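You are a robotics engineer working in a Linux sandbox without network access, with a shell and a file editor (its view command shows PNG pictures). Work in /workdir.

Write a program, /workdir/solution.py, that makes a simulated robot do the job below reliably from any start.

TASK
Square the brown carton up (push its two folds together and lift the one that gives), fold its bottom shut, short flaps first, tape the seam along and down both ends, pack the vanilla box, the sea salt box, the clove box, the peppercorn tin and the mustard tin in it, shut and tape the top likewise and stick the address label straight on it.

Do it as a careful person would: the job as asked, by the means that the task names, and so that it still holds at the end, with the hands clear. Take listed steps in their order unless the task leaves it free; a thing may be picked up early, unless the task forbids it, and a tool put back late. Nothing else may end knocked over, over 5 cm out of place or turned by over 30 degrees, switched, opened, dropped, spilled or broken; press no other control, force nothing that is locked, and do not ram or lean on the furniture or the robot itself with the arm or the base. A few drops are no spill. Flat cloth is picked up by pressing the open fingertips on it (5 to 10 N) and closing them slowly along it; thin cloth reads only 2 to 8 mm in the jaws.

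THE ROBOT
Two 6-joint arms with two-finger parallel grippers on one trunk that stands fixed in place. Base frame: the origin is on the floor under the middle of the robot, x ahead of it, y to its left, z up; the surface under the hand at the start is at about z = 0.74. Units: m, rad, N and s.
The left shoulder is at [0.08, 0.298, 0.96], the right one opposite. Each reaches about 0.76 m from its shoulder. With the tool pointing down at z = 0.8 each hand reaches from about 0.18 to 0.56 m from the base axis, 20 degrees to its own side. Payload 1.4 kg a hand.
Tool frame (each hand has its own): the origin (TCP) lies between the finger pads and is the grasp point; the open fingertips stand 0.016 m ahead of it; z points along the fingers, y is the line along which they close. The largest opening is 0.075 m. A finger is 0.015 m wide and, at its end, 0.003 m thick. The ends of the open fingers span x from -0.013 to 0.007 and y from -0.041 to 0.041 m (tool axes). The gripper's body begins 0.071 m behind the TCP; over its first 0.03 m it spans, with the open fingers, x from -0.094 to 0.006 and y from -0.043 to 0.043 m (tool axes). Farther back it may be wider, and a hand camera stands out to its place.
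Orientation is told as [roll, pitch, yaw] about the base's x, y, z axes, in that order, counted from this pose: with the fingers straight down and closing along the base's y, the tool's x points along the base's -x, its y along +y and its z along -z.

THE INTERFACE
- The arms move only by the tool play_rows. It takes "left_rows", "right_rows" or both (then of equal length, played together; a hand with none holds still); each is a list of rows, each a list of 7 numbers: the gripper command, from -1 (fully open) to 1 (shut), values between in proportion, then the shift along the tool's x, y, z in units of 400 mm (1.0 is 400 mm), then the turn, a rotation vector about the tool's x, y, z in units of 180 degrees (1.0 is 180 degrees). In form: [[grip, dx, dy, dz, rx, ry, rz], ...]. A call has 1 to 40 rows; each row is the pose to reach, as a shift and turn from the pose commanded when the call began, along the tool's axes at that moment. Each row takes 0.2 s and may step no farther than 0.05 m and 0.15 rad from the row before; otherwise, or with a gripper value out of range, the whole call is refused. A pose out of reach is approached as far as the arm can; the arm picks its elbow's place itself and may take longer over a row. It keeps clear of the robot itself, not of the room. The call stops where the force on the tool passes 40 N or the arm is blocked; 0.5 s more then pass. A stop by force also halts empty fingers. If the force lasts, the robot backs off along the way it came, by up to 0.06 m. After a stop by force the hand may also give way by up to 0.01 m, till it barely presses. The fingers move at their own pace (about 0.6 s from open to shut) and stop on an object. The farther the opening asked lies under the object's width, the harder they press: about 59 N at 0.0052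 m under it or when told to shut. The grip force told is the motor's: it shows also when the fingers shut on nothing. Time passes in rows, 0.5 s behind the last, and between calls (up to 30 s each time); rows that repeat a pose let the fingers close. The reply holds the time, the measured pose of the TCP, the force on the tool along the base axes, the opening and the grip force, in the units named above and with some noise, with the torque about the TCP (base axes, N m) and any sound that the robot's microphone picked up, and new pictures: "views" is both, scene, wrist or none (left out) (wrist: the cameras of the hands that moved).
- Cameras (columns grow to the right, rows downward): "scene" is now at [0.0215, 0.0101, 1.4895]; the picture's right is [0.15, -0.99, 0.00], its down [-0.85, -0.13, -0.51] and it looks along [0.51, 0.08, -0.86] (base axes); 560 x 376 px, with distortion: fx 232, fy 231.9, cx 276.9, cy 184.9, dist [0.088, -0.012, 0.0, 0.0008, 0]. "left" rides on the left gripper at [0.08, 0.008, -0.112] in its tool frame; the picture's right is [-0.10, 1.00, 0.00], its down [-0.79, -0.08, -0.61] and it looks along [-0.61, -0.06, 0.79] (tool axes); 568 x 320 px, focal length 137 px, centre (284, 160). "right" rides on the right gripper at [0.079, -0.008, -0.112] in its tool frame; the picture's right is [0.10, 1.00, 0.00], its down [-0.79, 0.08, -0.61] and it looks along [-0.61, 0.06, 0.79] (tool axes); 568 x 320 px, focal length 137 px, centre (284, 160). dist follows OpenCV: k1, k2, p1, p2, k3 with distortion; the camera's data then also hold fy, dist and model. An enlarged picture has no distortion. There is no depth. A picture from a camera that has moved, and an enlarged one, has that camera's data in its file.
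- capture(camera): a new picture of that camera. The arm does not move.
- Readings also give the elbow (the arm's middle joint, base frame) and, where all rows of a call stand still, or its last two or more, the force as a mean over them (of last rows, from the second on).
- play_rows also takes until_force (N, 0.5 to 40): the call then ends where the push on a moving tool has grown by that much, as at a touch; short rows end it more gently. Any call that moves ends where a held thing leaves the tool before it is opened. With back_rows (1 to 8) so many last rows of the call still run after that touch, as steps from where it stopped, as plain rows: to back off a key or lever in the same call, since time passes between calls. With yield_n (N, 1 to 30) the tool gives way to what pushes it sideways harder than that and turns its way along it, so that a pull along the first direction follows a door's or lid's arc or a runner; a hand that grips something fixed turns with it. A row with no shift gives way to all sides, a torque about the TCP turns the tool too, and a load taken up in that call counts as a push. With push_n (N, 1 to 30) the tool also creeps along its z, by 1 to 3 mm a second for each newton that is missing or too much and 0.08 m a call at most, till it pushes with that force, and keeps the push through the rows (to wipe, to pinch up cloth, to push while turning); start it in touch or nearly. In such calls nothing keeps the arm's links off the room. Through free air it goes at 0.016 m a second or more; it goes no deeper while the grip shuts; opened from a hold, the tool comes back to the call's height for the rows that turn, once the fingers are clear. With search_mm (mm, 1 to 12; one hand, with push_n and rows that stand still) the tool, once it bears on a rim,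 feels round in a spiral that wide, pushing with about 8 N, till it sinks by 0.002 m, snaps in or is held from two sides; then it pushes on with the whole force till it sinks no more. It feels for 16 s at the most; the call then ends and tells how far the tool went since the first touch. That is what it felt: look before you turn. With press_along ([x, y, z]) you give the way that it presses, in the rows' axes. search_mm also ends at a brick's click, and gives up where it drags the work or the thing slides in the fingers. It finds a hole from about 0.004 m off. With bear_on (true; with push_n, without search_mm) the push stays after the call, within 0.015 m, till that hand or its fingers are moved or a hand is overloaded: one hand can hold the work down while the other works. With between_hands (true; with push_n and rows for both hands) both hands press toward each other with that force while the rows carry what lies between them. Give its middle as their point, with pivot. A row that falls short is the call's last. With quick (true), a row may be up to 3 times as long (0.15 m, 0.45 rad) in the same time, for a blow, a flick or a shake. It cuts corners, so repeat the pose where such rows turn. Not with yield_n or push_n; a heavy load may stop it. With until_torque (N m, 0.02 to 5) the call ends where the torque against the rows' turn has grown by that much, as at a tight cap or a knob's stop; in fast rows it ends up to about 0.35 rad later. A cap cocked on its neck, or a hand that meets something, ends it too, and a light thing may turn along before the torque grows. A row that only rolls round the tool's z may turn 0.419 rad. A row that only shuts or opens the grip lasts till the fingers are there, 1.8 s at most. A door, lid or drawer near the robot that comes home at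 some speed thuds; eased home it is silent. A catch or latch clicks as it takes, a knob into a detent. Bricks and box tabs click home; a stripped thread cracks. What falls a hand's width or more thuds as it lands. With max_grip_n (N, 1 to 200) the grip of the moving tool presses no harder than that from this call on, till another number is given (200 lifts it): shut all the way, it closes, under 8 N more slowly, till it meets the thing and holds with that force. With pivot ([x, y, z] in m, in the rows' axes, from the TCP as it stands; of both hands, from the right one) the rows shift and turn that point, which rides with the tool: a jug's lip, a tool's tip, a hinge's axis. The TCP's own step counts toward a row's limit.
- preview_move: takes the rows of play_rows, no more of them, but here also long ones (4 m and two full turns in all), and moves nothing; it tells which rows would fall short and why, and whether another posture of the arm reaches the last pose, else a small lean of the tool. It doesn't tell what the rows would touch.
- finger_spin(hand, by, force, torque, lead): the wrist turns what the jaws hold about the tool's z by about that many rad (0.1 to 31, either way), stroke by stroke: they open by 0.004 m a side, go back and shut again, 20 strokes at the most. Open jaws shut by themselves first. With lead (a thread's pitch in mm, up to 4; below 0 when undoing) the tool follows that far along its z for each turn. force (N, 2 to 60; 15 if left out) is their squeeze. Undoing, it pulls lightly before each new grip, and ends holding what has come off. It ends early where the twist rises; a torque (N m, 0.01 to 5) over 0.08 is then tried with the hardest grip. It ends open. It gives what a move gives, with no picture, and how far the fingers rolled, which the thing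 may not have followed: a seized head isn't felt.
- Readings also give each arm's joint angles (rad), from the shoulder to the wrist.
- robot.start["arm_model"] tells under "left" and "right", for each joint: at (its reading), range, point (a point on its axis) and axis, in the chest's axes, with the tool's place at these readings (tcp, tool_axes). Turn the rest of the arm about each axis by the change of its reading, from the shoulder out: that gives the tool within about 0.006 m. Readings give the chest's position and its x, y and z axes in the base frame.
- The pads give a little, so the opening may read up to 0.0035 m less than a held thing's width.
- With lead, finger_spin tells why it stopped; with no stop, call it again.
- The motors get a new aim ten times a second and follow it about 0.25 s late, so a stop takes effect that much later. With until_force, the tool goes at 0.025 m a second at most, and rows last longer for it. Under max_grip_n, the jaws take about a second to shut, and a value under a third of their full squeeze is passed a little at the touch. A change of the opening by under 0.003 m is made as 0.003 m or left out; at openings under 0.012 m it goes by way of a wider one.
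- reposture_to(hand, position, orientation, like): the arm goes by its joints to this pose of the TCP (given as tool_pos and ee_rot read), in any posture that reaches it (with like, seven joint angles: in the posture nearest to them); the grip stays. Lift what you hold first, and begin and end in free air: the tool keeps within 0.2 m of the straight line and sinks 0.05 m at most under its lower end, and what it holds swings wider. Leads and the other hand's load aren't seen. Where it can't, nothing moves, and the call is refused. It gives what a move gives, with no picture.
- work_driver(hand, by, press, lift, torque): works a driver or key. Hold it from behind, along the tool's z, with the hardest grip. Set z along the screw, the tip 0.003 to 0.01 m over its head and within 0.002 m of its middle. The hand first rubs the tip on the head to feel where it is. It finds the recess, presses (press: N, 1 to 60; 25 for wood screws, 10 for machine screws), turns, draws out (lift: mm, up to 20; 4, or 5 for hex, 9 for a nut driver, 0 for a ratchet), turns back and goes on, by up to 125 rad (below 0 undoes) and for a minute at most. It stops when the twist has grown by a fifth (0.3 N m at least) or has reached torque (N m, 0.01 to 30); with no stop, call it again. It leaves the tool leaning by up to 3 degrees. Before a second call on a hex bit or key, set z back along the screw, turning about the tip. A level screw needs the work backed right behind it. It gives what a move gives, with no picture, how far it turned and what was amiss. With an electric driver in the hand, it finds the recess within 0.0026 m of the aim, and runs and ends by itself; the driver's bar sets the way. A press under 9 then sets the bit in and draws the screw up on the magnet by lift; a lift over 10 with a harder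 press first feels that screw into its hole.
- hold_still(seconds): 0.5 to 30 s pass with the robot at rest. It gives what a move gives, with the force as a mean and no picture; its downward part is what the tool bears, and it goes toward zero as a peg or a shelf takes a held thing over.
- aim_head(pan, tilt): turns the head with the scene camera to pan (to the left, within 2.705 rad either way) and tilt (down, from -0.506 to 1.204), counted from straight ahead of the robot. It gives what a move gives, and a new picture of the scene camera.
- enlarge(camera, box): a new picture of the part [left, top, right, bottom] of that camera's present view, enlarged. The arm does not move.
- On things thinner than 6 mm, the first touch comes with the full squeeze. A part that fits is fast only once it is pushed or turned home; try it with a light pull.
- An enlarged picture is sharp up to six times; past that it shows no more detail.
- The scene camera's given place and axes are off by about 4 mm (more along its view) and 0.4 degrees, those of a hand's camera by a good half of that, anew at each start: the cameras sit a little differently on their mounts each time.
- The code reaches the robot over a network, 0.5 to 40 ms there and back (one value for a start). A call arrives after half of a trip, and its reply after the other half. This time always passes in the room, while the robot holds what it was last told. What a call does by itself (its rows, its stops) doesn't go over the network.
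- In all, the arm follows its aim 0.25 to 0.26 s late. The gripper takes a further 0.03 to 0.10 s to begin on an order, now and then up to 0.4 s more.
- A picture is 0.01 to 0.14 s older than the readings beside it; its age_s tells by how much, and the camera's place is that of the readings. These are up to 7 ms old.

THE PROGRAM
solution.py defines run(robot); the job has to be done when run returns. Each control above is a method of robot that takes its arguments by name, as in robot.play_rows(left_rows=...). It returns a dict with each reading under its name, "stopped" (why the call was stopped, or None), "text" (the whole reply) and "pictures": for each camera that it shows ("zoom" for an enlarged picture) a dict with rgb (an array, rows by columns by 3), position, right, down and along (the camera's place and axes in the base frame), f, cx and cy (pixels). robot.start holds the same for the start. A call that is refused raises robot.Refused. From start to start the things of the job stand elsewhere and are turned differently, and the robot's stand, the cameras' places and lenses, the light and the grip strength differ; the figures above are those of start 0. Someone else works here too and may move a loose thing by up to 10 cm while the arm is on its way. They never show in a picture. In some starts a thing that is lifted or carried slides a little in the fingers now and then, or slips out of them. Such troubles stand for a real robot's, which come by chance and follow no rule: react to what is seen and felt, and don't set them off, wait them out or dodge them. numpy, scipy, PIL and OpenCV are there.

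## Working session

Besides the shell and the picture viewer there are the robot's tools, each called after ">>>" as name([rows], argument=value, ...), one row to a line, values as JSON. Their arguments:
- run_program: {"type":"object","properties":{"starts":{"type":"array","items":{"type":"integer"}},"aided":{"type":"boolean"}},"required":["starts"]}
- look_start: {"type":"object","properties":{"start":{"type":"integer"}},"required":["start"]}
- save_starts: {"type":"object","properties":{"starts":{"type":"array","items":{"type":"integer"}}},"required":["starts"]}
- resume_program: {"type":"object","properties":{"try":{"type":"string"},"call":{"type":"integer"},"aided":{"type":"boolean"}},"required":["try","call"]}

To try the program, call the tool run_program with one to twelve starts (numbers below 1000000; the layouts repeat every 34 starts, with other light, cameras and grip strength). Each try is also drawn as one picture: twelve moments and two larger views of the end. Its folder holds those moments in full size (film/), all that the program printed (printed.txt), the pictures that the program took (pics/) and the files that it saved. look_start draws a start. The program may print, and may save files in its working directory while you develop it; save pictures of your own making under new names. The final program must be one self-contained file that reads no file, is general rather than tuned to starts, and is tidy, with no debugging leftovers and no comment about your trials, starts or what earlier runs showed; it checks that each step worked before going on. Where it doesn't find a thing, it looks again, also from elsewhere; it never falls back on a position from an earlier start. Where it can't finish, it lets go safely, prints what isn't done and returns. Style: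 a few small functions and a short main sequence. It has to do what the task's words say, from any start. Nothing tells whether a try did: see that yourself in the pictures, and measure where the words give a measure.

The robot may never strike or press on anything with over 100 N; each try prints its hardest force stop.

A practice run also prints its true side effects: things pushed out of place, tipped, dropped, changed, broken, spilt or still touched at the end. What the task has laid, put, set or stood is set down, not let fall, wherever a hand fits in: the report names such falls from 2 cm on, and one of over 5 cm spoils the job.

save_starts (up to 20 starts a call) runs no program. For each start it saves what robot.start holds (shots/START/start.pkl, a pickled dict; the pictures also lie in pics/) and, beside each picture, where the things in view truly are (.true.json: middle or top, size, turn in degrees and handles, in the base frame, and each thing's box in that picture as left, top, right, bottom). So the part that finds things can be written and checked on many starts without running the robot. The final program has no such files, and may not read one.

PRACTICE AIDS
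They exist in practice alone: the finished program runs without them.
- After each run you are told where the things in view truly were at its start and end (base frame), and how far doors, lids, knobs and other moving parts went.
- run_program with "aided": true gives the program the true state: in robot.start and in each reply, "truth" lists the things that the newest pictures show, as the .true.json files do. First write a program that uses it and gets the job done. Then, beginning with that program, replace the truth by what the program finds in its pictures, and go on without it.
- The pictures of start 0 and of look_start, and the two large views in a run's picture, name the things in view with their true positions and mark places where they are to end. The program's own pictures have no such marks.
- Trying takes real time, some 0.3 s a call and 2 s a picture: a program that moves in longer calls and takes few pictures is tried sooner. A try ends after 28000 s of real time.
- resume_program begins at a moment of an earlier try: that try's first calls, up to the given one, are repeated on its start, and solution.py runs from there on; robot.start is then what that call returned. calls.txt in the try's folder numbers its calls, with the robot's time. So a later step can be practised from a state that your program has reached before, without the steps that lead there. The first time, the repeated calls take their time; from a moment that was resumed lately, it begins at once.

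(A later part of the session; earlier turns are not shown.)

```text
truly, at the end (base frame, m): brown carton middle [0.482, -0.066, 0.866], turned -24.0 degrees; vanilla box middle [0.463, 0.418, 0.753], turned -160.0 degrees; brown carton inside top [0.513, 0.004, 0.911], turned -24.0 degrees; sea salt box middle [0.344, 0.417, 0.76], turned 20.0 degrees; clove box middle [0.339, 0.262, 0.758], turned -180.0 degrees; peppercorn tin middle [0.452, 0.322, 0.76], turned -171.0 degrees; mustard tin middle [0.635, 0.316, 0.76], turned 163.0 degrees; address label middle [0.588, -0.35, 0.815], turned -94.0 degrees; brown carton left wall middle [0.418, 0.047, 0.866], turned to 88.6 degrees (shut 90.0, open 0.0); brown carton left bottom flap middle [0.452, 0.031, 0.911], turned to 92.8 degrees (shut 90.0, open 0.0); brown carton front bottom flap middle [0.497, -0.031, 0.917], turned to 90.4 degrees (shut 90.0, open 0.0); red tape gun middle [0.456, -0.525, 0.769], turned 41.0 degrees; brown carton back bottom flap middle [0.532, 0.037, 0.917], turned to 90.4 degrees (shut 90.0, open 0.0); brown carton back wall middle [0.548, 0.072, 0.866], turned to 91.4 degrees (shut 90.0, open 0.0); brown carton left top flap middle [0.418, 0.047, 0.782], turned to -0.0 degrees (shut 90.0, open 0.0); brown carton front top flap middle [0.482, -0.065, 0.778], turned to 1.6 degrees (shut 90.0, open 0.0)
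truly, parts that move: brown carton back bottom flap turns from 90 (shut) to 0 (open) degrees: 0 at the start, 0 to 90.5 on the way, 90.4 at the end; brown carton front bottom flap turns from 90 (shut) to 0 (open) degrees: 0 at the start, 0 to 90.5 on the way, 90.4 at the end; brown carton left bottom flap turns from 90 (shut) to 0 (open) degrees: 0 at the start, 0 to 152.7 on the way, 92.8 at the end; brown carton back wall turns from 90 (shut) to 0 (open) degrees: 178 at the start, 45 to 178 on the way, 91.4 at the end; brown carton left wall turns from 90 (shut) to 0 (open) degrees: 2 at the start, 2 to 135 on the way, 88.6 at the end; brown carton back top flap turns from 90 (shut) to 0 (open) degrees: 0 at the start, -0.6 to 1.3 on the way, 0.2 at the end; brown carton front top flap turns from 90 (shut) to 0 (open) degrees: 0 at the start, -0.2 to 6.2 on the way, 1.6 at the end; brown carton left top flap turns from 90 (shut) to 0 (open) degrees: 0 at the start, 0 to 0 on the way, -0 at the end
#226 598s Trying again: the tape does not cover the seam
#243 629s Trying again: the right hand cannot reach [ 0.627 -0.05   0.959]
#245 632s Trying again: the right hand cannot reach [ 0.627 -0.05   0.959]
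#247 634s Trying again: the right hand cannot reach [ 0.627 -0.05   0.959]
#249 637s Trying again: the right hand cannot reach [ 0.627 -0.05   0.959]
#251 639s Trying again: the right hand cannot reach [ 0.627 -0.05   0.959]
#276 694s Trying again: the right hand cannot reach [ 0.627 -0.051  0.959]
#278 696s Trying again: the right hand cannot reach [ 0.627 -0.051  0.959]
#280 699s Trying again: the right hand cannot reach [ 0.627 -0.051  0.959]
#282 702s Trying again: the right hand cannot reach [ 0.627 -0.051  0.959]
#284 704s Trying again: the right hand cannot reach [ 0.627 -0.051  0.959]
#307 750s Trying again: the right hand cannot reach [ 0.627 -0.051  0.979]
#308 751s Trying again: the right hand cannot reach [ 0.627 -0.051  0.979]
#309 753s Trying again: the right hand cannot reach [ 0.627 -0.051  0.979]
#310 755s Trying again: the right hand cannot reach [ 0.627 -0.051  0.979]
#311 757s Trying again: the right hand cannot reach [ 0.627 -0.051  0.979]
#333 795s Trying again: the right hand cannot reach [ 0.628 -0.052  0.979]
#334 797s Trying again: the right hand cannot reach [ 0.628 -0.052  0.979]
#335 799s Trying again: the right hand cannot reach [ 0.628 -0.052  0.979]
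#336 800s Trying again: the right hand cannot reach [ 0.628 -0.052  0.979]
#337 802s Stopped: the right hand cannot reach [ 0.628 -0.052  0.979]. Not done: taping its bottom, packing it, shutting its top, taping its top, putting the tape gun back, sticking the label on.
#347 821s END cpu 64 TRUE[0.513 0.004 0.866] y65.6 up-z tilt0 sh91.4 bot 90,93,90,? top 2,-0,?,?

start 231: the program ran to its end; ended at 1326 s after 556 calls; force stops 0; side effects: none; picture: runs/074_start231/film.png
truly, at the start (base frame, m): brown carton middle [0.318, -0.104, 0.742], turned -92.0 degrees; vanilla box middle [0.571, 0.16, 0.753], turned -95.0 degrees; brown carton inside top [0.273, -0.103, 0.818], turned -92.0 degrees; sea salt box middle [0.25, 0.303, 0.76], turned 147.0 degrees; clove box middle [0.52, -0.112, 0.758], turned 155.0 degrees; peppercorn tin middle [0.496, 0.212, 0.76], turned 78.0 degrees; mustard tin middle [0.381, 0.202, 0.76], turned -4.0 degrees; address label middle [0.5, -0.425, 0.815], turned -90.0 degrees; red tape gun middle [0.394, -0.548, 0.769], turned 5.0 degrees; label feeder middle [0.526, -0.425, 0.777], turned -90.0 degrees; brown carton right wall middle [0.313, -0.284, 0.744], turned to 2.0 degrees (shut 90.0, open 0.0); brown carton right bottom flap middle [0.228, -0.282, 0.744], turned to -0.0 degrees (shut 90.0, open 0.0); brown carton back wall middle [0.313, -0.254, 0.751], turned to 178.0 degrees (shut 90.0, open 0.0); brown carton back top flap middle [0.402, -0.257, 0.751], turned to 0.0 degrees (shut 90.0, open 0.0); brown carton back bottom flap middle [0.225, -0.251, 0.751], turned to 0.0 degrees (shut 90.0, open 0.0)
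truly, at the end (base frame, m): brown carton middle [0.478, 0.052, 0.792], turned -9.0 degrees; vanilla box middle [0.439, 0.025, 0.76], turned -9.0 degrees; brown carton inside top [0.466, -0.023, 0.748], turned -9.0 degrees; sea salt box middle [0.406, -0.038, 0.767], turned 174.0 degrees; clove box middle [0.54, 0.001, 0.765], turned 171.0 degrees; peppercorn tin middle [0.527, -0.07, 0.767], turned 117.0 degrees; mustard tin middle [0.47, -0.042, 0.765], turned 128.0 degrees; address label middle [0.478, -0.052, 0.845], turned -99.0 degrees; label feeder middle [0.526, -0.425, 0.777], turned -90.0 degrees; red tape gun middle [0.388, -0.544, 0.769], turned 6.0 degrees; brown carton back top flap middle [0.465, -0.062, 0.843], turned to 90.2 degrees (shut 90.0, open 0.0); brown carton back wall middle [0.459, -0.1, 0.792], turned to 92.1 degrees (shut 90.0, open 0.0); brown carton front top flap middle [0.472, 0.015, 0.843], turned to 90.2 degrees (shut 90.0, open 0.0); brown carton left top flap middle [0.401, -0.012, 0.839], turned to 89.9 degrees (shut 90.0, open 0.0); brown carton left wall middle [0.363, -0.007, 0.792], turned to 87.9 degrees (shut 90.0, open 0.0); brown carton right top flap middle [0.536, -0.036, 0.839], turned to 89.9 degrees (shut 90.0, open 0.0)
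truly, parts that move: brown carton right wall turns from 90 (shut) to 0 (open) degrees: 2 at the start, 2 to 92.5 on the way, 87.9 at the end; brown carton right bottom flap turns from 90 (shut) to 0 (open) degrees: -0 at the start, -0 to 153.3 on the way, 89.7 at the end; brown carton back wall turns from 90 (shut) to 0 (open) degrees: 178 at the start, 45 to 178 on the way, 92.1 at the end; brown carton back top flap turns from 90 (shut) to 0 (open) degrees: 0 at the start, -5 to 90.3 on the way, 90.2 at the end; brown carton back bottom flap turns from 90 (shut) to 0 (open) degrees: 0 at the start, 0 to 90.4 on the way, 90 at the end; brown carton left top flap turns from 90 (shut) to 0 (open) degrees: 0 at the start, -53.6 to 131.1 on the way, 89.9 at the end; brown carton left wall turns from 90 (shut) to 0 (open) degrees: 2 at the start, 2 to 135 on the way, 87.9 at the end; brown carton front top flap turns from 90 (shut) to 0 (open) degrees: 0 at the start, -1.1 to 90.3 on the way, 90.2 at the end
#556 1326s END cpu 110 TRUE[ 0.466 -0.023  0.792] y80.9 up+z tilt0 sh92.1 bot ?,?,?,? top 90,90,90,90
```

```bash
cd /workdir; cat src/f_survey.py; cat src/g_items.py
```

```text
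# ---------------------------------------------------------------- getting to know the table and the arms

ARM_ERRORS = np.concatenate([np.full(3, 0.006), np.full(3, 0.4 * DEG), np.full(3, 1.9 * DEG), np.full(3, 0.0023), np.full(3, 0.23 * DEG)])
SCENE_ERRORS = vec(0.003, 0.003, 0.006, 0.4 * DEG, 0.4 * DEG, 0.4 * DEG)


def survey(bench):
    """Find the table and all that is on it."""
    bench.park(bench.right, bench.left, wide=True)
    picture = bench.robot.aim_head(pan=0.0, tilt=1.0)['pictures']['scene']
    bench.casts['scene'] = colour_cast(bench.unhidden(View(picture)))
    bench.scene = bench.unhidden(View(picture, bench.casts['scene']))
    bench.low, bench.high = table_corners(bench.scene)
    place, quality = bench.leaflet.find(bench.scene, vec(0.5, -0.5), vec(0.95, 0.5))
    bench.leaflet.place = place if quality > bench.leaflet.least else None
    bench.carton.place, quality = bench.carton.find(bench.alone(bench.scene, bench.carton), bench.low, bench.high)
    if quality < 0.5:
        bench.seek([bench.carton], 1)
    face_slots(bench.carton, bench.close_up(bench.carton))
    bench.seek([bench.gun, bench.label], -1)
    bench.seek(bench.items[::-1], 1)


def face_slots(carton, view):
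    """Turn the model of the flat carton round if the slots of its upper layer show at the other end."""
    def darkness(y):
        points = np.array([[carton.at(x, y + dy, -0.068) for dy in np.linspace(-0.014, 0.014, 15)] for x in (-0.11, -0.09, -0.07, 0.07, 0.09, 0.11)])
        across = view.sample(view.rgb[..., 0], view.project(points)) + 0.02
        return np.median(1 - across.min(1) / np.minimum(across[:, 0], across[:, -1]))

    if darkness(-0.105) > darkness(-0.045) + 0.1:
        carton.place = vec(*carton.at(0, -WIDTH, 0)[:2], wrap(carton.place[2] + 180))


def viewpoints(bench, hand, chance):
    """Six very different postures in which a hand's camera sees the whole flat carton from near by."""
    corners = np.array([bench.carton.at(x, y, -0.072) for x, y in grid((-0.126, 0.126), (-0.255, 0.105))])
    q = chance.uniform(vec(-0.4, -0.6, *LOW[2:] + 0.1), vec(1.1, 1.2, *HIGH[2:] - 0.1), (40000, 6)) * vec(-hand.sign, 1, 1, 1, 1, 1)
    p, R = forward(hand.base, q)[:2]
    eye = bench.eyes[hand.side]
    pixels, away = eye.project((corners - p[:, None]) @ R) - eye.middle, p + R @ eye.place - corners.mean(0)
    good = (np.abs(pixels - vec(0, -52)) < vec(260, 93)).all((1, 2)) & (away[:, 2] > 0.17) & (R[:, 2, 2] < -0.4)
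    q = q[good][np.argsort(np.linalg.norm(away[good] * vec(1, 1, 0.5), axis=1))[:200]]
    q = q[clearance(hand, q, OPEN, bench.boxes() + [upright(0.6, 0, (1, 2, 0.08), TABLE)]) > 0.045]
    if len(q) < 6:
        raise Failed('the %s hand cannot get a view of the carton' % hand.side)
    chosen = q[:1]
    for _ in range(5):
        chosen = np.vstack([chosen, q[np.linalg.norm(q[:, None] - chosen, axis=-1).min(1).argmax()]])
    return chosen[np.argsort(chosen[:, 5])]


def reconcile(bench, things, shots):
    """The errors of the scene camera and of both arms, and the places of some things, with which some shots agree best.
    A wrist that gravity does not load may lie anywhere in its play, so a shot that stands out keeps a pitch of its own."""
    def views(numbers):
        for (hand, q, view), play in zip(shots, numbers[36:51]):
            errors = numbers[6:21] if hand is bench.left else numbers[21:36]
            if hand is None:
                yield view.moved(numbers[:6])
            else:
                yield view.carried(hand.told(q), forward(hand.seat + errors[:3], q + errors[3:9] + vec(0, 0, 0, play, 0, 0))[:2]).moved(errors[9:])

    def fit(used, reaches, start):
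        def model(numbers):
            solids = [thing.solids(place) for thing, place in zip(used, numbers[51:].reshape(-1, 3))]
            return [(view, parts) for view in views(numbers) for parts in solids]

        images = [warmth(view) if thing is bench.carton else thing.image(view, thing.place) for _, _, view in shots for thing in used]
        return match(model, images, guess, spread, reaches, start)

    guess = np.concatenate([np.zeros(51)] + [thing.place for thing in things])
    spread = np.concatenate([SCENE_ERRORS, ARM_ERRORS, ARM_ERRORS, np.full(15, DEG)] + [(0.02, 0.02, 5)] * len(things))
    numbers, _ = fit(things[:1], (0.04, 0.025, 0.016, 0.01), guess)
    numbers[54:].reshape(-1, 3)[:, :2] += (numbers - guess)[51:53]
    loose = np.abs(numbers[36:51]) > 1.2 * DEG
    numbers[36:51] *= loose
    spread[36:51] *= np.where(loose, 2, 1e-4)
    numbers, met = fit(things, (0.012, 0.008, 0.006, 0.004, 0.004), numbers)
    return numbers[:6], numbers[6:36].reshape(2, -1), numbers[51:].reshape(-1, 3), met[3 * len(things)::len(things)].reshape(2, -1).mean(1).min()


def calibrate(bench, chance, demands):
    """Find how far joints and cameras are off their readings, by making many views of the table agree."""
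    halves, things = bench.views(1), bench.things(bench.leaflet)
    shots = [(None, None, view) for view in (next(halves), next(halves), bench.close_up(bench.carton))]
    for hand in bench.hands:
        for q in viewpoints(bench, hand, chance):
            bench.travel(hand, way(q=q), speed=0.3)
            shots.append((hand, hand.q, bench.glance(hand)))
        bench.park(hand, wide=True)
    scene, arms, places, agreement = reconcile(bench, things, shots)
    if agreement < next(demands):
        survey(bench)
        raise Failed('the views of the carton do not agree')
    bench.errors['scene'] = scene
    for hand, errors in zip(bench.hands, arms):
        hand.correct(errors[:3], errors[3:9])
        bench.errors[hand.side] = errors[9:]
    for thing, place in zip(things, places):
        thing.place = place


# ---------------------------------------------------------------- the goods

class Grip:
    """How a hand holds one of the goods: the tool's axes and place in the frame of that thing."""

    def __init__(self, hand, thing, side, lean, back=0.0):
        self.hand, self.thing, self.side, self.width = hand, thing, side, thing.size[1 - side // 90]
        self.axes, self.place = attitude(side, lean), max(thing.size[2] - 0.008, 0.023) * Z - back * thing.size * rz(side)[:, 0]
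        self.opening = min(OPEN, self.width + 0.03)

    def best(self, places, axes, opening, boxes, cost):
        """Of some paths of the tool, the best one: its score and its waypoints."""
        self.hand.tip = np.zeros(3)
        axes = np.broadcast_to(axes, places.shape + (3,))
        between = np.concatenate([places, (places[:, 1:] + places[:, :-1]) / 2], 1), np.concatenate([axes, axes[:, 1:]], 1)
        score = rate(self.hand, *between, opening, boxes) - cost
        return score.max(), [way(p, R) for p, R in zip(places[score.argmax()], axes[score.argmax()])]

    def taking(self, boxes, slack=(0,)):
        """The way down to the thing and up with it; the jaws may meet it askew by the angles in slack."""
        thing = self.thing
        g = grid(range(0, 360, 15) if thing.round else (0, 180), [0] if thing.round else slack, slack)
        frames = rz(thing.place[2] + g[:, 0])
        axes = rz(g[:, 1]) @ frames @ turn(rz(self.side) @ X, g[:, 2] * DEG) @ self.axes
        down = thing.frame()[0] + frames @ self.place + 0.01 * np.abs(np.sin(g[:, 2:] * DEG)) * Z
        farther = inverse(self.hand.base, down + 0.015 * unit(down - self.hand.base), axes, self.hand.offset)[1]
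        cost = ((g[:, 1:] / 16) ** 2).sum(1) + 50 * max(0, self.width - 0.054) + 10 * np.maximum(-farther, 0)
        return self.best(np.stack([down + 0.03 * Z - 0.04 * axes[..., 2], down, down + 0.05 * Z], 1), axes[:, None], self.opening, boxes, cost)

    def setting(self, spots, worth, boxes, toward):
        """The way down to one of some spots on the table, if possible with the thing's length toward a point."""
        g = grid(range(len(spots)), range(0, 360, 20))
        spots, worth, frames = spots[g[:, 0].astype(int)], worth[g[:, 0].astype(int)], rz(g[:, 1])
        askew = wrap(g[:, 1] - np.arctan2(*(spots - toward).T[1::-1]) / DEG, 180) * (not self.thing.round)
        down = spots + frames @ self.place
        return self.best(np.stack([down + 0.05 * Z, down], 1), (frames @ self.axes)[:, None], self.width + 0.02, boxes, (askew / 50) ** 2 - worth)

    def stowing(self, carton, boxes):
        """The way down between the long flaps, aside and on down, over the floor to the thing's slot and down, and a first step back."""
        thing, height = self.thing, vec(1, 0.65, 0.3, 0.26, 0.055, 0.05, 0, 0.19)
        g = grid((-100, -90, -80, 80, 90, 100) if thing.round else (-90, 90), (-12, -6, 0, 6, 12), range(-18, 19, 6), (0, 15, 30))
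        frames = carton.frame()[1] @ rx(g[:, 1]) @ ry(g[:, 2]) @ rz(g[:, 0])
        floor = np.array([carton.at(*xy, 0.006 - HEIGHT / 2) for xy in [thing.entry * vec(0.2, 1)] * 3 + [thing.entry] * 2 + [thing.slot] * 3])
        middles = floor + ((np.abs(frames[:, 2]) @ thing.size / 2)[:, None] + 0.19 * height)[..., None] * Z
        frames = turn(unit(np.cross(floor[0] - self.hand.base, Z)), g[:, 3:] * height ** 2 * DEG) @ frames[:, None]
        places = middles + frames @ (self.place - thing.size[2] / 2 * Z)
        boxes = [box for box in boxes if box[2] > TABLE + 0.012]
        return self.best(places, frames @ self.axes, self.width + 0.008, boxes, ((g[:, 1:3] / 25) ** 2).sum(1) + g[:, 3] / 200)

    def frame(self, p, R):
        """Where the thing is when the tool is at a pose."""
        return p - R @ self.axes.T @ self.place, R @ self.axes.T

    def holds(self):
        return abs(self.hand.width - self.width) < 0.007


def pick(bench, grip, points):
    """Take one of the goods, after a last look at where it stands."""
    hand, thing, before = grip.hand, grip.thing, grip.thing.place
    bench.approach({hand: dict(points[0], opening=grip.opening)})
    if not bench.sight(hand, thing):
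        raise Failed('the %s is not where it was' % thing.name)
    shift, twist = vec(*(thing.place - before)[:2], 0), rz((thing.place - before)[2] * (not thing.round))
    above, down, up = (way(point['p'] + shift, twist @ point['R']) for point in points)
    bench.move({hand: [above, down]}, 0.08)
    if hand.lag() < 0.014:
        bench.move({hand: way(opening=SHUT, rows=6)}, max_grip_n=16)
    if not grip.holds() or hand.opening:
        bench.move({hand: [way(opening=grip.opening, rows=3), above]}, 0.1)
        raise Failed('the hand did not get the %s' % thing.name)
    corners = grid(*[(-0.5, 0, 0.5)] * 3) * thing.size + thing.size[2] / 2 * Z
    hand.load = np.column_stack([(corners - grip.place) @ grip.axes, np.full(27, 0.002)])
    bench.held[hand] = grip
    bench.move({hand: up}, 0.1)


def lay(bench, grip, down, opening, back):
    """Set what a hand holds down at a waypoint, let go and draw back."""
    hand = grip.hand
    bench.move({hand: dict(down, push=-1.5 * Z)}, 0.07)
    if not grip.holds():
        raise Failed('the %s slipped from the hand' % grip.thing.name)
    origin, R = grip.frame(*hand.pose())
    grip.thing.place = vec(*origin[:2], np.arctan2(R[1, 0], R[0, 0]) / DEG)
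    hand.load = np.zeros((0, 4))
    del bench.held[hand]
    bench.move({hand: [way(opening=opening, push=np.zeros(3), rows=4)] + back}, 0.12)


def free_spots(bench, hand, thing, zone):
    """Places on the table for a thing, clear of the others and handy for packing, and what each is worth."""
    spots = grid(np.arange(0.22, 0.7, 0.02), np.arange(-0.2, 0.7, 0.02), [TABLE])
    radius = 0.006 + 0.42 * np.linalg.norm(thing.size[:2])
    apart = lambda boxes: np.min([distance(spots + 0.005 * Z, box) for box in boxes], 0) - radius
    room, reach = apart(bench.boxes(thing)[1:]), np.linalg.norm((spots - bench.left.base)[:, :2], axis=1)
    worth = 30 * np.minimum(room, 0.045) - 60 * np.clip(0.02 - apart(zone), 0, 0.1) - 15 * np.maximum(np.abs(reach - 0.34) - 0.08, 0) - 1.35
    worth -= 25 * np.maximum(0.33 - spots[:, 0], 0)
    good = (room > 0.012) & (bench.inside(spots) > radius + 0.01) & (np.linalg.norm((spots - hand.base)[:, :2], axis=1) < 0.68)
    best = np.flatnonzero(good)[np.argsort(-worth[good])[:60:3]]
    return spots[best], worth[best]


def shift(bench, thing, zone):
    """Move one of the goods to a better place on the table, out of a zone."""
    boxes, plans = bench.boxes(thing), []
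    for hand in bench.hands:
        spots, worth = free_spots(bench, hand, thing, zone)
        for side, lean, back in itertools.product((0, 90) if 0.055 < thing.size[0] < 0.07 else [0], (0, 10, 20, 30, 40, 50, 55, 60, -40), (0, -0.15) if thing.round else (0, 0.3, -0.3)):
            grip = Grip(hand, thing, side, lean, back)
            score, taking = grip.taking(boxes, range(-30, 31, 10))
            if len(spots) and score > max([-15] + [plan[0] - 3 for plan in plans]):
                more, setting = grip.setting(spots, worth, boxes, bench.left.base)
                plans.append((score + more - abs(lean) / 100 - 3 * abs(back) - thing.round * abs(back) * 10, grip, taking, setting))
    score, grip, taking, setting = max(plans, key=lambda plan: plan[0], default=(-99,) * 4)
    if score < -20:
        raise Failed('no hand can move the ' + thing.name)
    if np.linalg.norm(setting[1]['p'] - taking[1]['p']) < 0.015:
        return
    bench.park(bench.hands[grip.hand is bench.left], wide=True)
    pick(bench, grip, taking)
    bench.approach({grip.hand: setting[0]}, boxes)
    lay(bench, grip, setting[1], grip.width + 0.02, setting[:1])


def plan_packing(bench, thing, carton):
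    """The best grip that takes a thing from the table into a carton: how far it falls short of the ideal, the grip and the way to the thing."""
    boxes, plans = bench.boxes(thing, bench.carton) + carton.boxes(), []
    for lean in (-20, -10, 0, 5, 10, 15, 20, 30, 40, 50):
        grip = Grip(bench.left, thing, 0, lean)
        plans.append((grip.stowing(carton, carton.boxes())[0], grip, *grip.taking(boxes)))
    ideal = max(plan[0] for plan in plans) + 1.5
    return min(((ideal - stowing - min(score, 1.5), grip, taking) for stowing, grip, score, taking in plans), key=lambda plan: plan[0])


def make_room(bench, zone):
    """Move the goods that stand in a zone, or where they could not be packed from."""
    ready = bench.carton.but(place=bench.site, shear=90.0, standing=True, low=np.full(4, 90.0), high=vec(0, -30, 0, -30))
    for thing in sorted(bench.items, key=lambda thing: -thing.place[1]):
        for _ in range(2):
            near = min(distance(thing.solids()[0], box).min() for box in zone) < 0.005
            if not near and plan_packing(bench, thing, ready)[0] < 1.0:
                break
            insist(bench, shift, thing, zone)


def in_fingers(bench, grip):
    """Correct a grip by how the thing shows between the fingers."""
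    def slid(numbers):
        other = copy.copy(grip)
        other.axes, other.place = grip.axes @ ry(numbers[2]), grip.place + grip.axes @ vec(numbers[0], 0, numbers[1])
        return other

    def model(numbers):
        origin, R = slid(numbers).frame(*grip.hand.pose())
        return [(view, [origin + form(box) @ R.T for form, box in grip.thing.parts])]

    view = bench.glance(grip.hand)
    image = view.closed(grip.thing.colour(view).astype(np.float32), grip.hand.pose()[0], 0.008)
    numbers, met = match(model, [image], np.zeros(3), vec(0.006, 0.004, 6), (0.014, 0.01, 0.006, 0.004, 0.004))
    return slid(numbers) if met[0] > 0.5 else grip


def stow(bench, grip, path):
    """Lower what a hand holds into its slot or, where it lands on something there, a little beside it."""
    hand = grip.hand
    for aside in 0.012 * np.array([0 * X, -Y, Y, -X, X]):
        points = [way(point['p'] + aside, point['R']) for point in path]
        bench.move({hand: points[1:6]}, 0.07)
        if hand.pose()[0][2] < points[5]['p'][2] + 0.012:
            bench.settle(hand)
            return lay(bench, grip, points[6], grip.width + 0.008, points[7:] + points[2::-1])
    bench.move({hand: points[2::-1]}, 0.07)
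    raise Failed('the %s finds no room in the carton' % grip.thing.name)


def pack(bench, thing):
    """Put one of the goods into the open carton."""
    if thing in bench.packed:
        return
    carton = bench.see_carton()
    if (np.abs(carton.place - bench.site) > vec(0.04, 0.05, 14)).any():
        spread_short_flaps(bench)
    if plan_packing(bench, thing, carton)[0] > 1.6:
        shift(bench, thing, [site_zone(bench)])
    shortfall, grip, taking = plan_packing(bench, thing, carton)
    if shortfall > 10:
        raise Failed('no grip takes the %s into the carton' % thing.name)
    boxes = bench.boxes(thing)
    pick(bench, grip, taking)
    bench.approach({grip.hand: grip.stowing(carton, boxes)[1][0]}, boxes)
    grip = bench.held[grip.hand] = in_fingers(bench, grip)
    stow(bench, grip, grip.stowing(carton, boxes)[1])
    bench.packed.append(thing)
```

```bash
cd /workdir; cat src/e_bench.py; sed -n '/ shift /,$p' runs/074_start220/log.txt | cut -c1-170 | tail -32
```

```text
# ---------------------------------------------------------------- the robot at its bench

DECK = [prism(block(vec(0, 0, 0.7), np.eye(3), (0.33, 0.9, 0.39)))]


class Bench(Body):
    """The robot with its cameras, and what it knows of the table."""

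    def __init__(self, robot):
        super().__init__(robot)
        self.carton, self.items, self.gun, self.label, self.leaflet = Carton(), items(), tape_gun(), label_on_feeder(), leaflet()
        self.errors = {camera: np.zeros(6) for camera in ('scene', 'left', 'right')}
        self.eyes = {h.side: View(robot.start['pictures'][h.side]).carried(h.told(h.q), (np.zeros(3), np.eye(3))) for h in self.hands}
        self.casts = {camera: colour_cast(self.unhidden(View(picture))) for camera, picture in robot.start['pictures'].items()}
        self.scene, self.packed, self.held = None, [], {}
        self.low, self.high = vec(0.19, -0.8), vec(0.9, 0.8)
        self.site = self.slant = self.gun_home = self.gun_rest = None

    def things(self, *but):
        return [t for t in (self.leaflet, self.carton, self.gun, self.label, *self.items) if t.place is not None and t not in but]

    def boxes(self, *but):
        """The table and what is on it, as obstacles."""
        return [upright(0.6, 0, (1.2, 2, 0.1), TABLE - 0.104)] + [box for thing in self.things(*but) for box in thing.boxes()]

    def inside(self, points):
        """How far points lie inside the edges of the table."""
        return np.minimum(points[..., :2] - self.low, self.high - points[..., :2]).min(-1)

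    def travel(self, hand, point, boxes=None, speed=0.25):
        """Bring a hand through free air to a waypoint."""
        target, margin = (point['q'], 0) if 'q' in point else hand.solve(point['p'], point['R'])
        if margin < -0.01:
            raise Failed('the %s hand cannot reach %s' % (hand.side, point['p'].round(3)))
        opening = point.get('opening', hand.opening)
        boxes = (self.boxes() if boxes is None else boxes) + arm_boxes(self.hands[hand is self.left]) + TRUNK
        for last in (False, True):
            path = route(hand, target, boxes, max(opening, hand.opening))
            try:
                return self.move({hand: [way(q=q, opening=opening, push=np.zeros(3)) for q in path]}, speed)
            except Stopped:
                if last or len(hand.load):
                    raise

    def approach(self, points, boxes=None):
        """Bring hands to waypoints, one after the other, and exactly there."""
        for hand, point in points.items():
            self.travel(hand, point, boxes)
        self.settle(*points)

    def park(self, *hands, wide=False):
        """Take hands to their own sides, out of the view of the carton or, if wide, of the whole table."""
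        for hand in sorted(hands or self.hands, key=lambda hand: hand.sign * hand.pose()[0][1] > -0.1):
            hand.tip = np.zeros(3)
            place = vec(0.25, 0.45 * hand.sign, 1.1) if wide else vec(0.32, 0.31 * hand.sign, 1.04)
            if np.linalg.norm(hand.pose(hand.goal)[0] - place) > 0.02:
                self.travel(hand, way(place, attitude(hand.sign * (30 if wide else -15), 45)))

    def unhidden(self, view):
        """A view without what the robot itself hides."""
        for hand in self.hands:
            centres, radii = arm_spheres(hand, hand.q, hand.width)
            apart = np.linalg.norm(centres - view.place, axis=1) > radii + 0.06
            apart[len(radii) - len(hand.load):] = False
            view = view.behind(centres[apart], radii[apart] + 0.006)
        return view.without(DECK)

    def enlarged(self, camera, view, points):
        """The part of a camera's view that holds some points, enlarged."""
        pixels, size = view.project(points.reshape(-1, 3)), vec(*view.free.shape[::-1])
        low, high = np.nanmin(pixels, 0), np.nanmax(pixels, 0)
        half = size * np.clip(((high - low) / size).max(), 1 / 6, 1) / 2
        middle = np.clip((low + high) / 2, half, size - half)
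        reply = self.robot.enlarge(camera=camera, box=np.concatenate([middle - half, middle + half]).round().astype(int).tolist())
        return View(reply['pictures']['zoom'], self.casts[camera])

    def zoom(self, points):
        """An enlarged scene picture that holds these points."""
        return self.unhidden(self.enlarged('scene', self.scene.moved(self.errors['scene']), points).moved(self.errors['scene']))

    def close_up(self, thing, margin=0.04):
        """An enlarged scene picture of a thing alone."""
        corners = np.vstack([solid.reshape(-1, 3) for solid in thing.outline()])
        return self.alone(self.zoom(corners[:, None] + margin * grid((-1, 1), (-1, 1), [0])), thing)

    def glance(self, hand, points=None):
        """A picture from a hand's camera, enlarged round some points if these are given."""
        pose = forward(hand.base, hand.q)[:2]
        if points is None:
            view = View(self.robot.capture(camera=hand.side)['pictures'][hand.side], self.casts[hand.side])
        else:
            view = self.enlarged(hand.side, self.eyes[hand.side], (points - pose[0]) @ pose[1])
        return self.unhidden(view.carried(hand.told(hand.q), pose).moved(self.errors[hand.side]))

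    def alone(self, view, thing):
        """A view without the other things."""
        return view.without([solid for other in self.things(thing, *self.packed) for solid in other.outline()], 1)

    def views(self, side):
        """Views of the table: its half on one side, the other half, all of it, and what the hands see."""
        self.park(*[hand for hand in self.hands if not hand.push.any() and not len(hand.load)], wide=True)
        for xs, ys in [((0.2, 0.78), (-0.17, 0.62)), ((0.22, 0.85), (-0.68, -0.02))][::side] + [((0.18, 0.95), (-0.7, 0.7))]:
            yield self.zoom(grid(xs, ys, [0.76]))
        for hand in self.hands[::side]:
            if not hand.push.any() and not len(hand.load):
                self.travel(hand, way(vec(0.3, 0.25 * hand.sign, 0.98), attitude(0, 0)))
                view = self.glance(hand)
                self.park(hand, wide=True)
                yield view

    def seek(self, things, side):
        """Look over the table for some things, beginning on one side (1 is left), till each is found."""
        sure = {thing: 0.0 for thing in things}
        for count, view in enumerate(self.views(side)):
            for thing in things:
                place, quality = thing.find(self.alone(view, thing), self.low - 0.03, self.high + 0.03) if sure[thing] < 0.55 else (None, 0)
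                if quality > max(sure[thing], thing.least):
                    thing.place, sure[thing] = place, quality
            if min(sure.values()) > (0 if count else 0.55):
                return
        raise Lost('cannot find the ' + ' and the '.join(thing.name for thing in things if not sure[thing]))

    def sight(self, hand, thing):
        """Place a thing exactly with a hand's camera, and tell whether it is where it was thought to be."""
        view = self.alone(self.glance(hand), thing)
        image = thing.image(view, thing.place)
        place, met = thing.fit(view, image, thing.place)
        there = (met > 0.4 or met > 0.15 and view.contrast(image, thing.solids(place)) > 0.45) and np.linalg.norm(place[:2] - thing.place[:2]) < 0.02
        if there:
            thing.place = place
        return there

    @staticmethod
    def measure_carton(view, carton, shear, flaps):
        """Fit a carton to a view, with its shear and high flaps free by so many degrees; gives it and how well it fits."""
        shaped = lambda n: carton.but(place=n[:3], shear=n[3], low=n[4:8], high=n[8:])
        model = lambda n: [(view, shaped(n).solids())]
        guess = np.concatenate([carton.place, [carton.shear], carton.low, carton.high])
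        spread = np.concatenate([(0.02, 0.02, 10, shear), np.where((carton.low > 60) | (carton.shear > 170), 0.01, 2.5), np.full(4, flaps)])
        rough, _ = match(model, [carton.image(view, carton.place)], guess, spread, (0.03, 0.025, 0.02, 0.012, 0.008))
        numbers, met = match(model, [np.sqrt(np.maximum(warmth(view), 0.01))], guess, spread, (0.005, 0.004, 0.004), rough)
        return shaped(numbers), met[0]

    def see_carton(self, shear=None, flaps=4.0, doubts=()):
        """Take the hands away and look where the carton is and how it is bent; doubts are other angles that its high flaps may have.
        Where it is not as it was thought to be, look for it all over the table, also turned round or, if it lies, sheared."""
        def look():
            view = self.close_up(carton)
            fits = [self.measure_carton(view, carton.but(high=high), shear or (1.5 if carton.braced() else 8), flaps) for high in (carton.high, *doubts)]
            return max(fits, key=lambda fit: fit[1] + 0.04 * (fit is fits[0]))

        self.park()
        carton, thought = self.carton, self.carton.but()
        measured, met = look()
        for turned, angle in [(0, thought.shear), (90, thought.shear)] if carton.standing else [(0, angle) for angle in (thought.shear, 178.0, 155.0, 125.0)]:
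            if met < 0.6:
                carton.yaws, carton.shear = thought.place[2] - np.copysign(turned, thought.place[2] - 30) + np.arange(-48, 49, 6), angle
                with contextlib.suppress(Lost):
                    self.seek([carton], 1)
                    measured, met = max((measured, met), look(), key=lambda fit: fit[1])
        if met < 0.55:
            vars(carton).update(vars(thought))
            raise Failed('the carton does not look as it should')
        carton.place, carton.shear, carton.high = measured.place, measured.shear, measured.high
        return carton
  #57 134s shift peppercorn tin .
   #57 134s pick peppercorn tin/left .
    #60 148s sight True pepp(-17,-4,0) met0.62
    #63 155s STOP stopped in row 3 (left hand): the held thing left the tool; the commanded pose is now the measured one
    #63 155s FAILED pick stopped in row 3 (left hand): the held thing left the tool; the commanded pose is now the measured one
    #63 155s end pick TRUE[0.392 0.022 0.819] y-15.2 up+y tilt0 sh178.0 bot 0,0,0,? top 0,0,0,?
   #63 155s FAILED shift stopped in row 3 (left hand): the held thing left the tool; the commanded pose is now the measured one
   #63 155s end shift TRUE[0.392 0.022 0.819] y-15.2 up+y tilt0 sh178.0 bot 0,0,0,? top 0,0,0,?
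  #63 155s Trying again: stopped in row 3 (left hand): the held thing left the tool; the commanded pose is now the measured one
  #63 155s let_go False
   #66 160s lay peppercorn tin/left . 0.028 .
    #67 162s FAILED lay the peppercorn tin slipped from the hand
    #67 162s end lay TRUE[0.392 0.022 0.819] y-15.2 up+y tilt0 sh178.0 bot 0,0,?,? top 0,0,?,?
   #67 162s FAILED let_go the peppercorn tin slipped from the hand
   #67 162s end let_go TRUE[0.392 0.022 0.819] y-15.2 up+y tilt0 sh178.0 bot 0,0,?,? top 0,0,?,?
  #67 162s Trying again: the peppercorn tin slipped from the hand
  #67 162s let_go False
   #73 172s end let_go TRUE[0.392 0.022 0.819] y-15.1 up+y tilt0 sh178.0 bot 0,0,0,? top ?,?,0,?
  #84 187s Trying again: cannot find the peppercorn tin
  #84 187s let_go False
   #89 194s end let_go TRUE[0.392 0.022 0.819] y-15.1 up+y tilt0 sh178.0 bot 0,0,0,? top ?,0,0,?
  #100 209s Trying again: cannot find the peppercorn tin
  #100 209s let_go False
   #105 216s end let_go TRUE[0.392 0.022 0.819] y-15.1 up+y tilt0 sh178.0 bot 0,0,0,? top ?,0,0,?
  #116 231s FAILED make_room cannot find the peppercorn tin
  #116 231s end make_room 
 #116 231s FAILED prepare cannot find the peppercorn tin
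 #116 231s end prepare 
#116 231s Stopped: cannot find the peppercorn tin. Not done: looking over the table, squaring the carton, shutting its bottom, taping its bottom, packing it, shutting its
#116 231s let_go
 #121 238s end let_go TRUE[0.392 0.022 0.819] y-15.1 up+y tilt0 sh178.0 bot 0,0,0,? top ?,0,0,?
#121 238s END cpu 51 TRUE[0.392 0.022 0.819] y-15.1 up+y tilt0 sh178.0 bot 0,0,0,? top ?,0,0,?
```

```bash
cd /workdir; grep -n "" runs/074_start224/log.txt | sed -n '/pack sea salt/,$p' | cut -c1-170 | head -50; grep -i "salt" runs/074_start224/log.txt | head -12 | cut -c1-200
```

```text
157: #276 726s pack sea salt box
158:  #278 729s carton [ 0.418  0.003 -2.944] sh92.5 high [  1. -27.   0. -27.] met0.98  TRUE[0.426 0.003 0.793] y-2.9 up+z tilt0 sh92.5 bot ?,?,?,90 top 1,-27,1,-26
159:  #278 729s pick sea salt box/left .
160:   #281 737s sight False sea (-9,3,-1) met0.24
161:   #281 737s FAILED pick the sea salt box is not where it was
162:   #281 737s end pick TRUE[0.426 0.003 0.793] y-2.9 up+z tilt0 sh92.5 bot ?,?,?,90 top 1,-27,1,-26
163:  #281 737s FAILED pack the sea salt box is not where it was
164:  #281 737s end pack TRUE[0.426 0.003 0.793] y-2.9 up+z tilt0 sh92.5 bot ?,?,?,90 top 1,-27,1,-26
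165: #281 737s Trying again: the sea salt box is not where it was
166: #281 737s let_go False
167:  #284 742s end let_go TRUE[0.426 0.003 0.792] y-2.9 up+z tilt0 sh92.5 bot ?,?,?,? top 1,-27,1,-26
168: #287 747s seek sea (-7,4,-0)
169: #287 747s pack sea salt box
170:  #290 751s carton [ 0.418  0.003 -2.926] sh92.5 high [  1. -27.   0. -27.] met0.98  TRUE[0.425 0.003 0.793] y-2.9 up+z tilt0 sh92.5 bot ?,90,?,? top 1,-27,1,-26
171:  #290 751s pick sea salt box/left .
172:   #293 759s sight False sea (-7,4,-0) met0.07
173:   #293 759s FAILED pick the sea salt box is not where it was
174:   #293 759s end pick TRUE[0.426 0.003 0.793] y-2.9 up+z tilt0 sh92.5 bot ?,?,?,90 top 1,-27,1,-26
175:  #293 759s FAILED pack the sea salt box is not where it was
176:  #293 759s end pack TRUE[0.426 0.003 0.793] y-2.9 up+z tilt0 sh92.5 bot ?,?,?,90 top 1,-27,1,-26
177: #293 759s Trying again: the sea salt box is not where it was
178: #293 759s let_go False
179:  #296 762s STOP stopped in row 2 (left hand): the force on the tool passed its limit at 40 N (the readings are from after the stop); the commanded pose is now the me
180:  #298 766s end let_go TRUE[0.426 0.003 0.793] y-2.9 up+z tilt0 sh92.5 bot ?,?,?,90 top 1,-27,1,-26
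181: #301 771s seek sea (-7,4,0)
182: #301 771s pack sea salt box
183:  #304 776s carton [ 0.418  0.003 -2.933] sh92.5 high [  1. -27.   0. -27.] met0.98  TRUE[0.425 0.003 0.793] y-2.9 up+z tilt0 sh92.5 bot ?,90,?,? top 1,-27,1,-26
184:  #304 776s pick sea salt box/left .
185:   #307 784s sight False sea (-7,4,0) met0.19
186:   #307 784s FAILED pick the sea salt box is not where it was
187:   #307 784s end pick TRUE[0.426 0.003 0.793] y-2.9 up+z tilt0 sh92.5 bot ?,?,?,90 top 1,-27,1,-26
188:  #307 784s FAILED pack the sea salt box is not where it was
189:  #307 784s end pack TRUE[0.426 0.003 0.793] y-2.9 up+z tilt0 sh92.5 bot ?,?,?,90 top 1,-27,1,-26
190: #307 784s Trying again: the sea salt box is not where it was
191: #307 784s let_go False
192:  #310 789s end let_go TRUE[0.426 0.003 0.793] y-2.9 up+z tilt0 sh92.5 bot ?,?,?,90 top 1,-27,1,-26
193: #313 793s seek sea (-7,4,0)
194: #313 793s pack sea salt box
195:  #316 798s carton [ 0.418  0.003 -2.945] sh92.5 high [  1. -27.   0. -27.] met0.98  TRUE[0.425 0.003 0.793] y-2.9 up+z tilt0 sh92.5 bot ?,90,?,? top 1,-27,1,-26
196:  #316 798s pick sea salt box/left .
197:   #319 806s sight False sea (-7,4,0) met0.20
198:   #319 806s FAILED pick the sea salt box is not where it was
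199:   #319 806s end pick TRUE[0.426 0.003 0.793] y-2.9 up+z tilt0 sh92.5 bot ?,?,?,90 top 1,-27,1,-26
200:  #319 806s FAILED pack the sea salt box is not where it was
201:  #319 806s end pack TRUE[0.426 0.003 0.793] y-2.9 up+z tilt0 sh92.5 bot ?,?,?,90 top 1,-27,1,-26
202: #319 806s Trying again: the sea salt box is not where it was
203: #319 806s let_go False
204:  #323 812s end let_go TRUE[0.425 0.003 0.793] y-2.9 up+z tilt0 sh92.5 bot ?,90,?,? top 1,-27,1,-26
205: #326 816s seek sea (-7,4,0)
206: #326 816s pack sea salt box
  #36 72s shift sea salt box .
   #36 72s pick sea salt box/left .
   #44 117s lay sea salt box/left . 0.066 .
 #276 726s pack sea salt box
  #278 729s pick sea salt box/left .
   #281 737s FAILED pick the sea salt box is not where it was
  #281 737s FAILED pack the sea salt box is not where it was
 #281 737s Trying again: the sea salt box is not where it was
 #287 747s pack sea salt box
  #290 751s pick sea salt box/left .
   #293 759s FAILED pick the sea salt box is not where it was
  #293 759s FAILED pack the sea salt box is not where it was
```

```bash
cd /workdir; ls runs/074_start224/pics | grep -E "^(281|293|307)"; ls runs/074_start220/pics | tr '\n' ' '; cat mont.py; cat src/d_things.py; sed -n '/def contrast/,/^$/p;/def closed/,/^$/p' src/c_sight.py
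```

```text
000_left.json 000_left.png 000_right.json 000_right.png 000_scene.json 000_scene.png 003_scene.json 003_scene.png 004_zoom.json 004_zoom.png 005_zoom.json 005_zoom.png 006_zoom.json 006_zoom.png 008_zoom.json 008_zoom.png 009_zoom.json 009_zoom.png 010_zoom.json 010_zoom.png 011_zoom.json 011_zoom.png 014_left.json 014_left.png 016_left.json 016_left.png 019_left.json 019_left.png 021_left.json 021_left.png 024_left.json 024_left.png 026_left.json 026_left.png 032_right.json 032_right.png 034_right.json 034_right.png 037_right.json 037_right.png 039_right.json 039_right.png 042_right.json 042_right.png 044_right.json 044_right.png 050_left.json 050_left.png 063_left.json 063_left.png 076_left.json 076_left.png 095_zoom.json 095_zoom.png 096_zoom.json 096_zoom.png 097_zoom.json 097_zoom.png 099_left.json 099_left.png 103_right.json 103_right.png 113_zoom.json 113_zoom.png 114_zoom.json 114_zoom.png 115_zoom.json 115_zoom.png 117_left.json 117_left.png 121_right.json 121_right.png 131_zoom.json 131_zoom.png 132_zoom.json 132_zoom.png 133_zoom.json 133_zoom.png 135_left.json 135_left.png 139_right.json 139_right.png import sys
from PIL import Image
def mont(files,out,cols=2,scale=1.0):
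    ims=[Image.open(f).convert('RGB') for f in files]
    ims=[i.resize((int(i.width*scale),int(i.height*scale)),Image.LANCZOS) for i in ims]
    w=max(i.width for i in ims);h=max(i.height for i in ims)
    W=Image.new('RGB',(w*cols,h*((len(ims)+cols-1)//cols)))
    for k,i in enumerate(ims): W.paste(i,(w*(k%cols),h*(k//cols)))
    W.save(out)
if __name__=='__main__':
    mont(sys.argv[4:],sys.argv[1],int(sys.argv[2]),float(sys.argv[3]))


# ---------------------------------------------------------------- the things on the table

FACING = range(-60, 61, 6)


class Thing:
    """A rigid thing of boxes and drums that stands on the table at a place (x, y, yaw)."""

    def __init__(self, name, parts, colour, yaws, least, around=(), print_size=0.008):
        self.name, self.parts, self.colour, self.yaws, self.least = name, parts, colour, yaws, least
        self.around, self.print_size, self.place = list(around), print_size, None

    def frame(self, place=None):
        x, y, yaw = self.place if place is None else place
        return vec(x, y, TABLE), rz(yaw)

    def at(self, *point):
        origin, R = self.frame()
        return origin + R @ vec(*point)

    def solids(self, place=None):
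        """The parts by which it is known in a picture."""
        origin, R = self.frame(place)
        return [origin + form(box) @ R.T for form, box in self.parts]

    def outline(self):
        return self.solids() + [prism(box) for box in self.boxes()[len(self.parts):]]

    def boxes(self, place=None):
        """All of it, as an obstacle."""
        origin, R = self.frame(place)
        return [block(origin + R @ box[:3], R @ box[6:].reshape(3, 3), 2 * box[3:6]) for box in [b for _, b in self.parts] + self.around]

    def image(self, view, near):
        return view.closed(self.colour(view).astype(np.float32), vec(*near[:2], TABLE), self.print_size)

    def fit(self, view, image, guess):
        """The place near a guess where its outline lies on the edges of an image, and how much of it does."""
        place, met = match(lambda place: [(view, self.solids(place))], [image], guess, vec(0.01, 0.01, 10), CLOSING_IN)
        return place, met[0]

    def find(self, view, low, high):
        """Its likeliest place between two corners of the table, and how sure that is, from 0 to 1."""
        image, best = self.image(view, (low + high) / 2), (None, 0.0)
        for rough, _ in search(view, image, self.solids, self.yaws, low, high, 3):
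            guess, score = next(search(view, image, self.solids, self.yaws, rough[:2] - 0.05, rough[:2] + 0.05))
            place, met = self.fit(view, image, guess)
            best = max(best, (place, np.sqrt(max(score, 0) * met)), key=lambda found: found[1])
            if best[1] > 0.7:
                break
        return best


def upright(x, y, size, foot=0.0):
    return block(vec(x, y, foot + size[2] / 2), np.eye(3), size)


def pale(view):
    """Brightness, for pale things, on a scale that copes with shade."""
    return np.log(view.rgb[..., 1:].min(-1) + 0.08) / 1.2 + 2


def white(view):
    """What is whiter than the hand's breadth round it, unlike a patch of glare."""
    width = int(np.clip(0.1 * view.focal[0] / (view.place[2] - 0.8), 20, 200))
    image = cv2.morphologyEx(view.rgb.min(-1) ** 1.5, cv2.MORPH_TOPHAT, np.ones((width, width), np.uint8))
    return image / max(np.percentile(image * view.free, 99.5), 0.2)


def item(name, form, size, colour, entry, slot):
    """A thing to pack, with where it enters the carton and where it is then set down."""
    thing = Thing(name, [(form, upright(0, 0, size))], colour, range(0, 180, 10) if form is prism else [0], 0.45)
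    thing.size, thing.round, thing.entry, thing.slot = np.array(size), form is drum, entry, slot
    return thing


def items():
    return [item('vanilla box', prism, (0.115, 0.032, 0.026), pale, (0.032, 0.028), (0.044, 0.034)),
            item('sea salt box', prism, (0.066, 0.046, 0.04), lambda view: view.colour(213, 25, 0.35), (-0.018, 0.045), (-0.033, 0.06)),
            item('clove box', prism, (0.06, 0.042, 0.036), lambda view: view.colour(4, 14, 0.35), (0.028, -0.06), (0.036, -0.069)),
            item('peppercorn tin', drum, (0.053, 0.053, 0.04), lambda view: view.colour(115, 45, 0.2), (-0.024, -0.045), (-0.033, -0.073)),
            item('mustard tin', drum, (0.053, 0.053, 0.04), lambda view: view.colour(51, 11, 0.42), (-0.015, -0.013), (-0.015, -0.013))]


def tape_gun():
    roll, handle = upright(0.035, 0.009, (0.108, 0.108, 0.048), 0.005), upright(-0.0937, -0.0173, (0.12, 0.022, 0.032), 0.013)
    return Thing('tape gun', [(drum, roll), (prism, handle)], lambda view: view.colour(15, 28, 0.25), range(-180, 180, 10), 0.3,
                 [upright(0.11, -0.035, (0.088, 0.056, 0.058))])


def label_on_feeder():
    label, feeder = upright(0, 0, (0.114, 0.076, 0.0004), 0.0748), upright(0.024, 0, (0.125, 0.12, 0.075))
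    return Thing('address label', [(prism, label)], white, FACING, 0.5, [feeder])


def leaflet():
    return Thing('leaflet', [(prism, block(ry(30) @ vec(0, 0, 0.1515), ry(30), (0.004, 0.423, 0.303)))], pale, FACING, 0.25, print_size=0.03)


class Carton(Thing):
    """The carton: besides its place, its shear and the angles of the flaps at its two ends.

    Its length runs along the y of its frame. It lies on a long wall, with the low flaps toward the
    robot, or stands with the high flaps up. Walls and flaps are counted far, left, near, right."""

    def __init__(self):
        super().__init__('carton', [], lambda view: view.colour(34, 14, 0.22), range(-66, 114, 6), 0.35, print_size=0.004)
        self.shear, self.low, self.high, self.standing = 178.0, np.zeros(4), np.zeros(4), False

    def but(self, **changes):
        """The carton as it would be after some changes."""
        other = copy.copy(self)
        vars(other).update(changes)
        return other

    def braced(self):
        """Whether flaps that are folded in keep it from shearing."""
        return max(self.low[1], self.high[1]) > 60

    def frame(self, place=None):
        """The middle of the squared carton, and its axes."""
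        x, y, yaw = self.place if place is None else place
        above = BOARD + WIDTH / 2 if not self.standing else HEIGHT / 2 + (0.002 if self.low.min() > 60 else FLAP)
        return vec(x, y, TABLE + above), rz(yaw)

    def boxes(self, place=None):
        centre, F = self.frame(place)
        if not self.standing:
            return carton_panels(centre, F @ rz(90) @ rx(90), self.shear, self.low, self.high)
        return carton_panels(centre - F @ Y * WIDTH / 2 * np.cos(self.shear * DEG), F @ rz(90), self.shear, self.low, self.high)

    def solids(self, place=None):
        return [prism(box) for box in self.boxes(place)]

    def outline(self):
        return self.solids()

    def flap(self, wall, angle, off, reach=0.06):
        """A point off the outer face of a high flap that is bent in by an angle, and the way into that face."""
        out, (s, c) = rz(90 * wall) @ X, (np.sin(angle * DEG), np.cos(angle * DEG))
        hinge = out * (LENGTH if wall % 2 else WIDTH) / 2 + Z * (HEIGHT / 2 - BOARD * (wall % 2))
        return self.at(*hinge + reach * (c * Z - s * out) + off * (c * out + s * Z)), self.frame()[1] @ -(c * out + s * Z)


def warmth(view):
    """Red less blue, in which brown card stands out from a grey table in any light."""
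    return view.rgb[..., 0] - view.rgb[..., 2]
    def closed(self, image, point, size):
        """An image without the print and gaps that are smaller than size at this point."""
        width = 2 * int(min(size * self.scale(point), 30) / 2) + 1
        return cv2.morphologyEx(image, cv2.MORPH_CLOSE, cv2.getStructuringElement(cv2.MORPH_ELLIPSE, (width, width)))

    def contrast(self, image, solids):
        """How much more of an image lies on some solids than round them."""
        inside = self.paint(solids)
        within, around = ((image * self.free * k).sum() / max((self.free * k).sum(), 1) for k in (inside, cv2.dilate(inside, np.ones((9, 9), np.uint8)) - inside))
        return within - around
```

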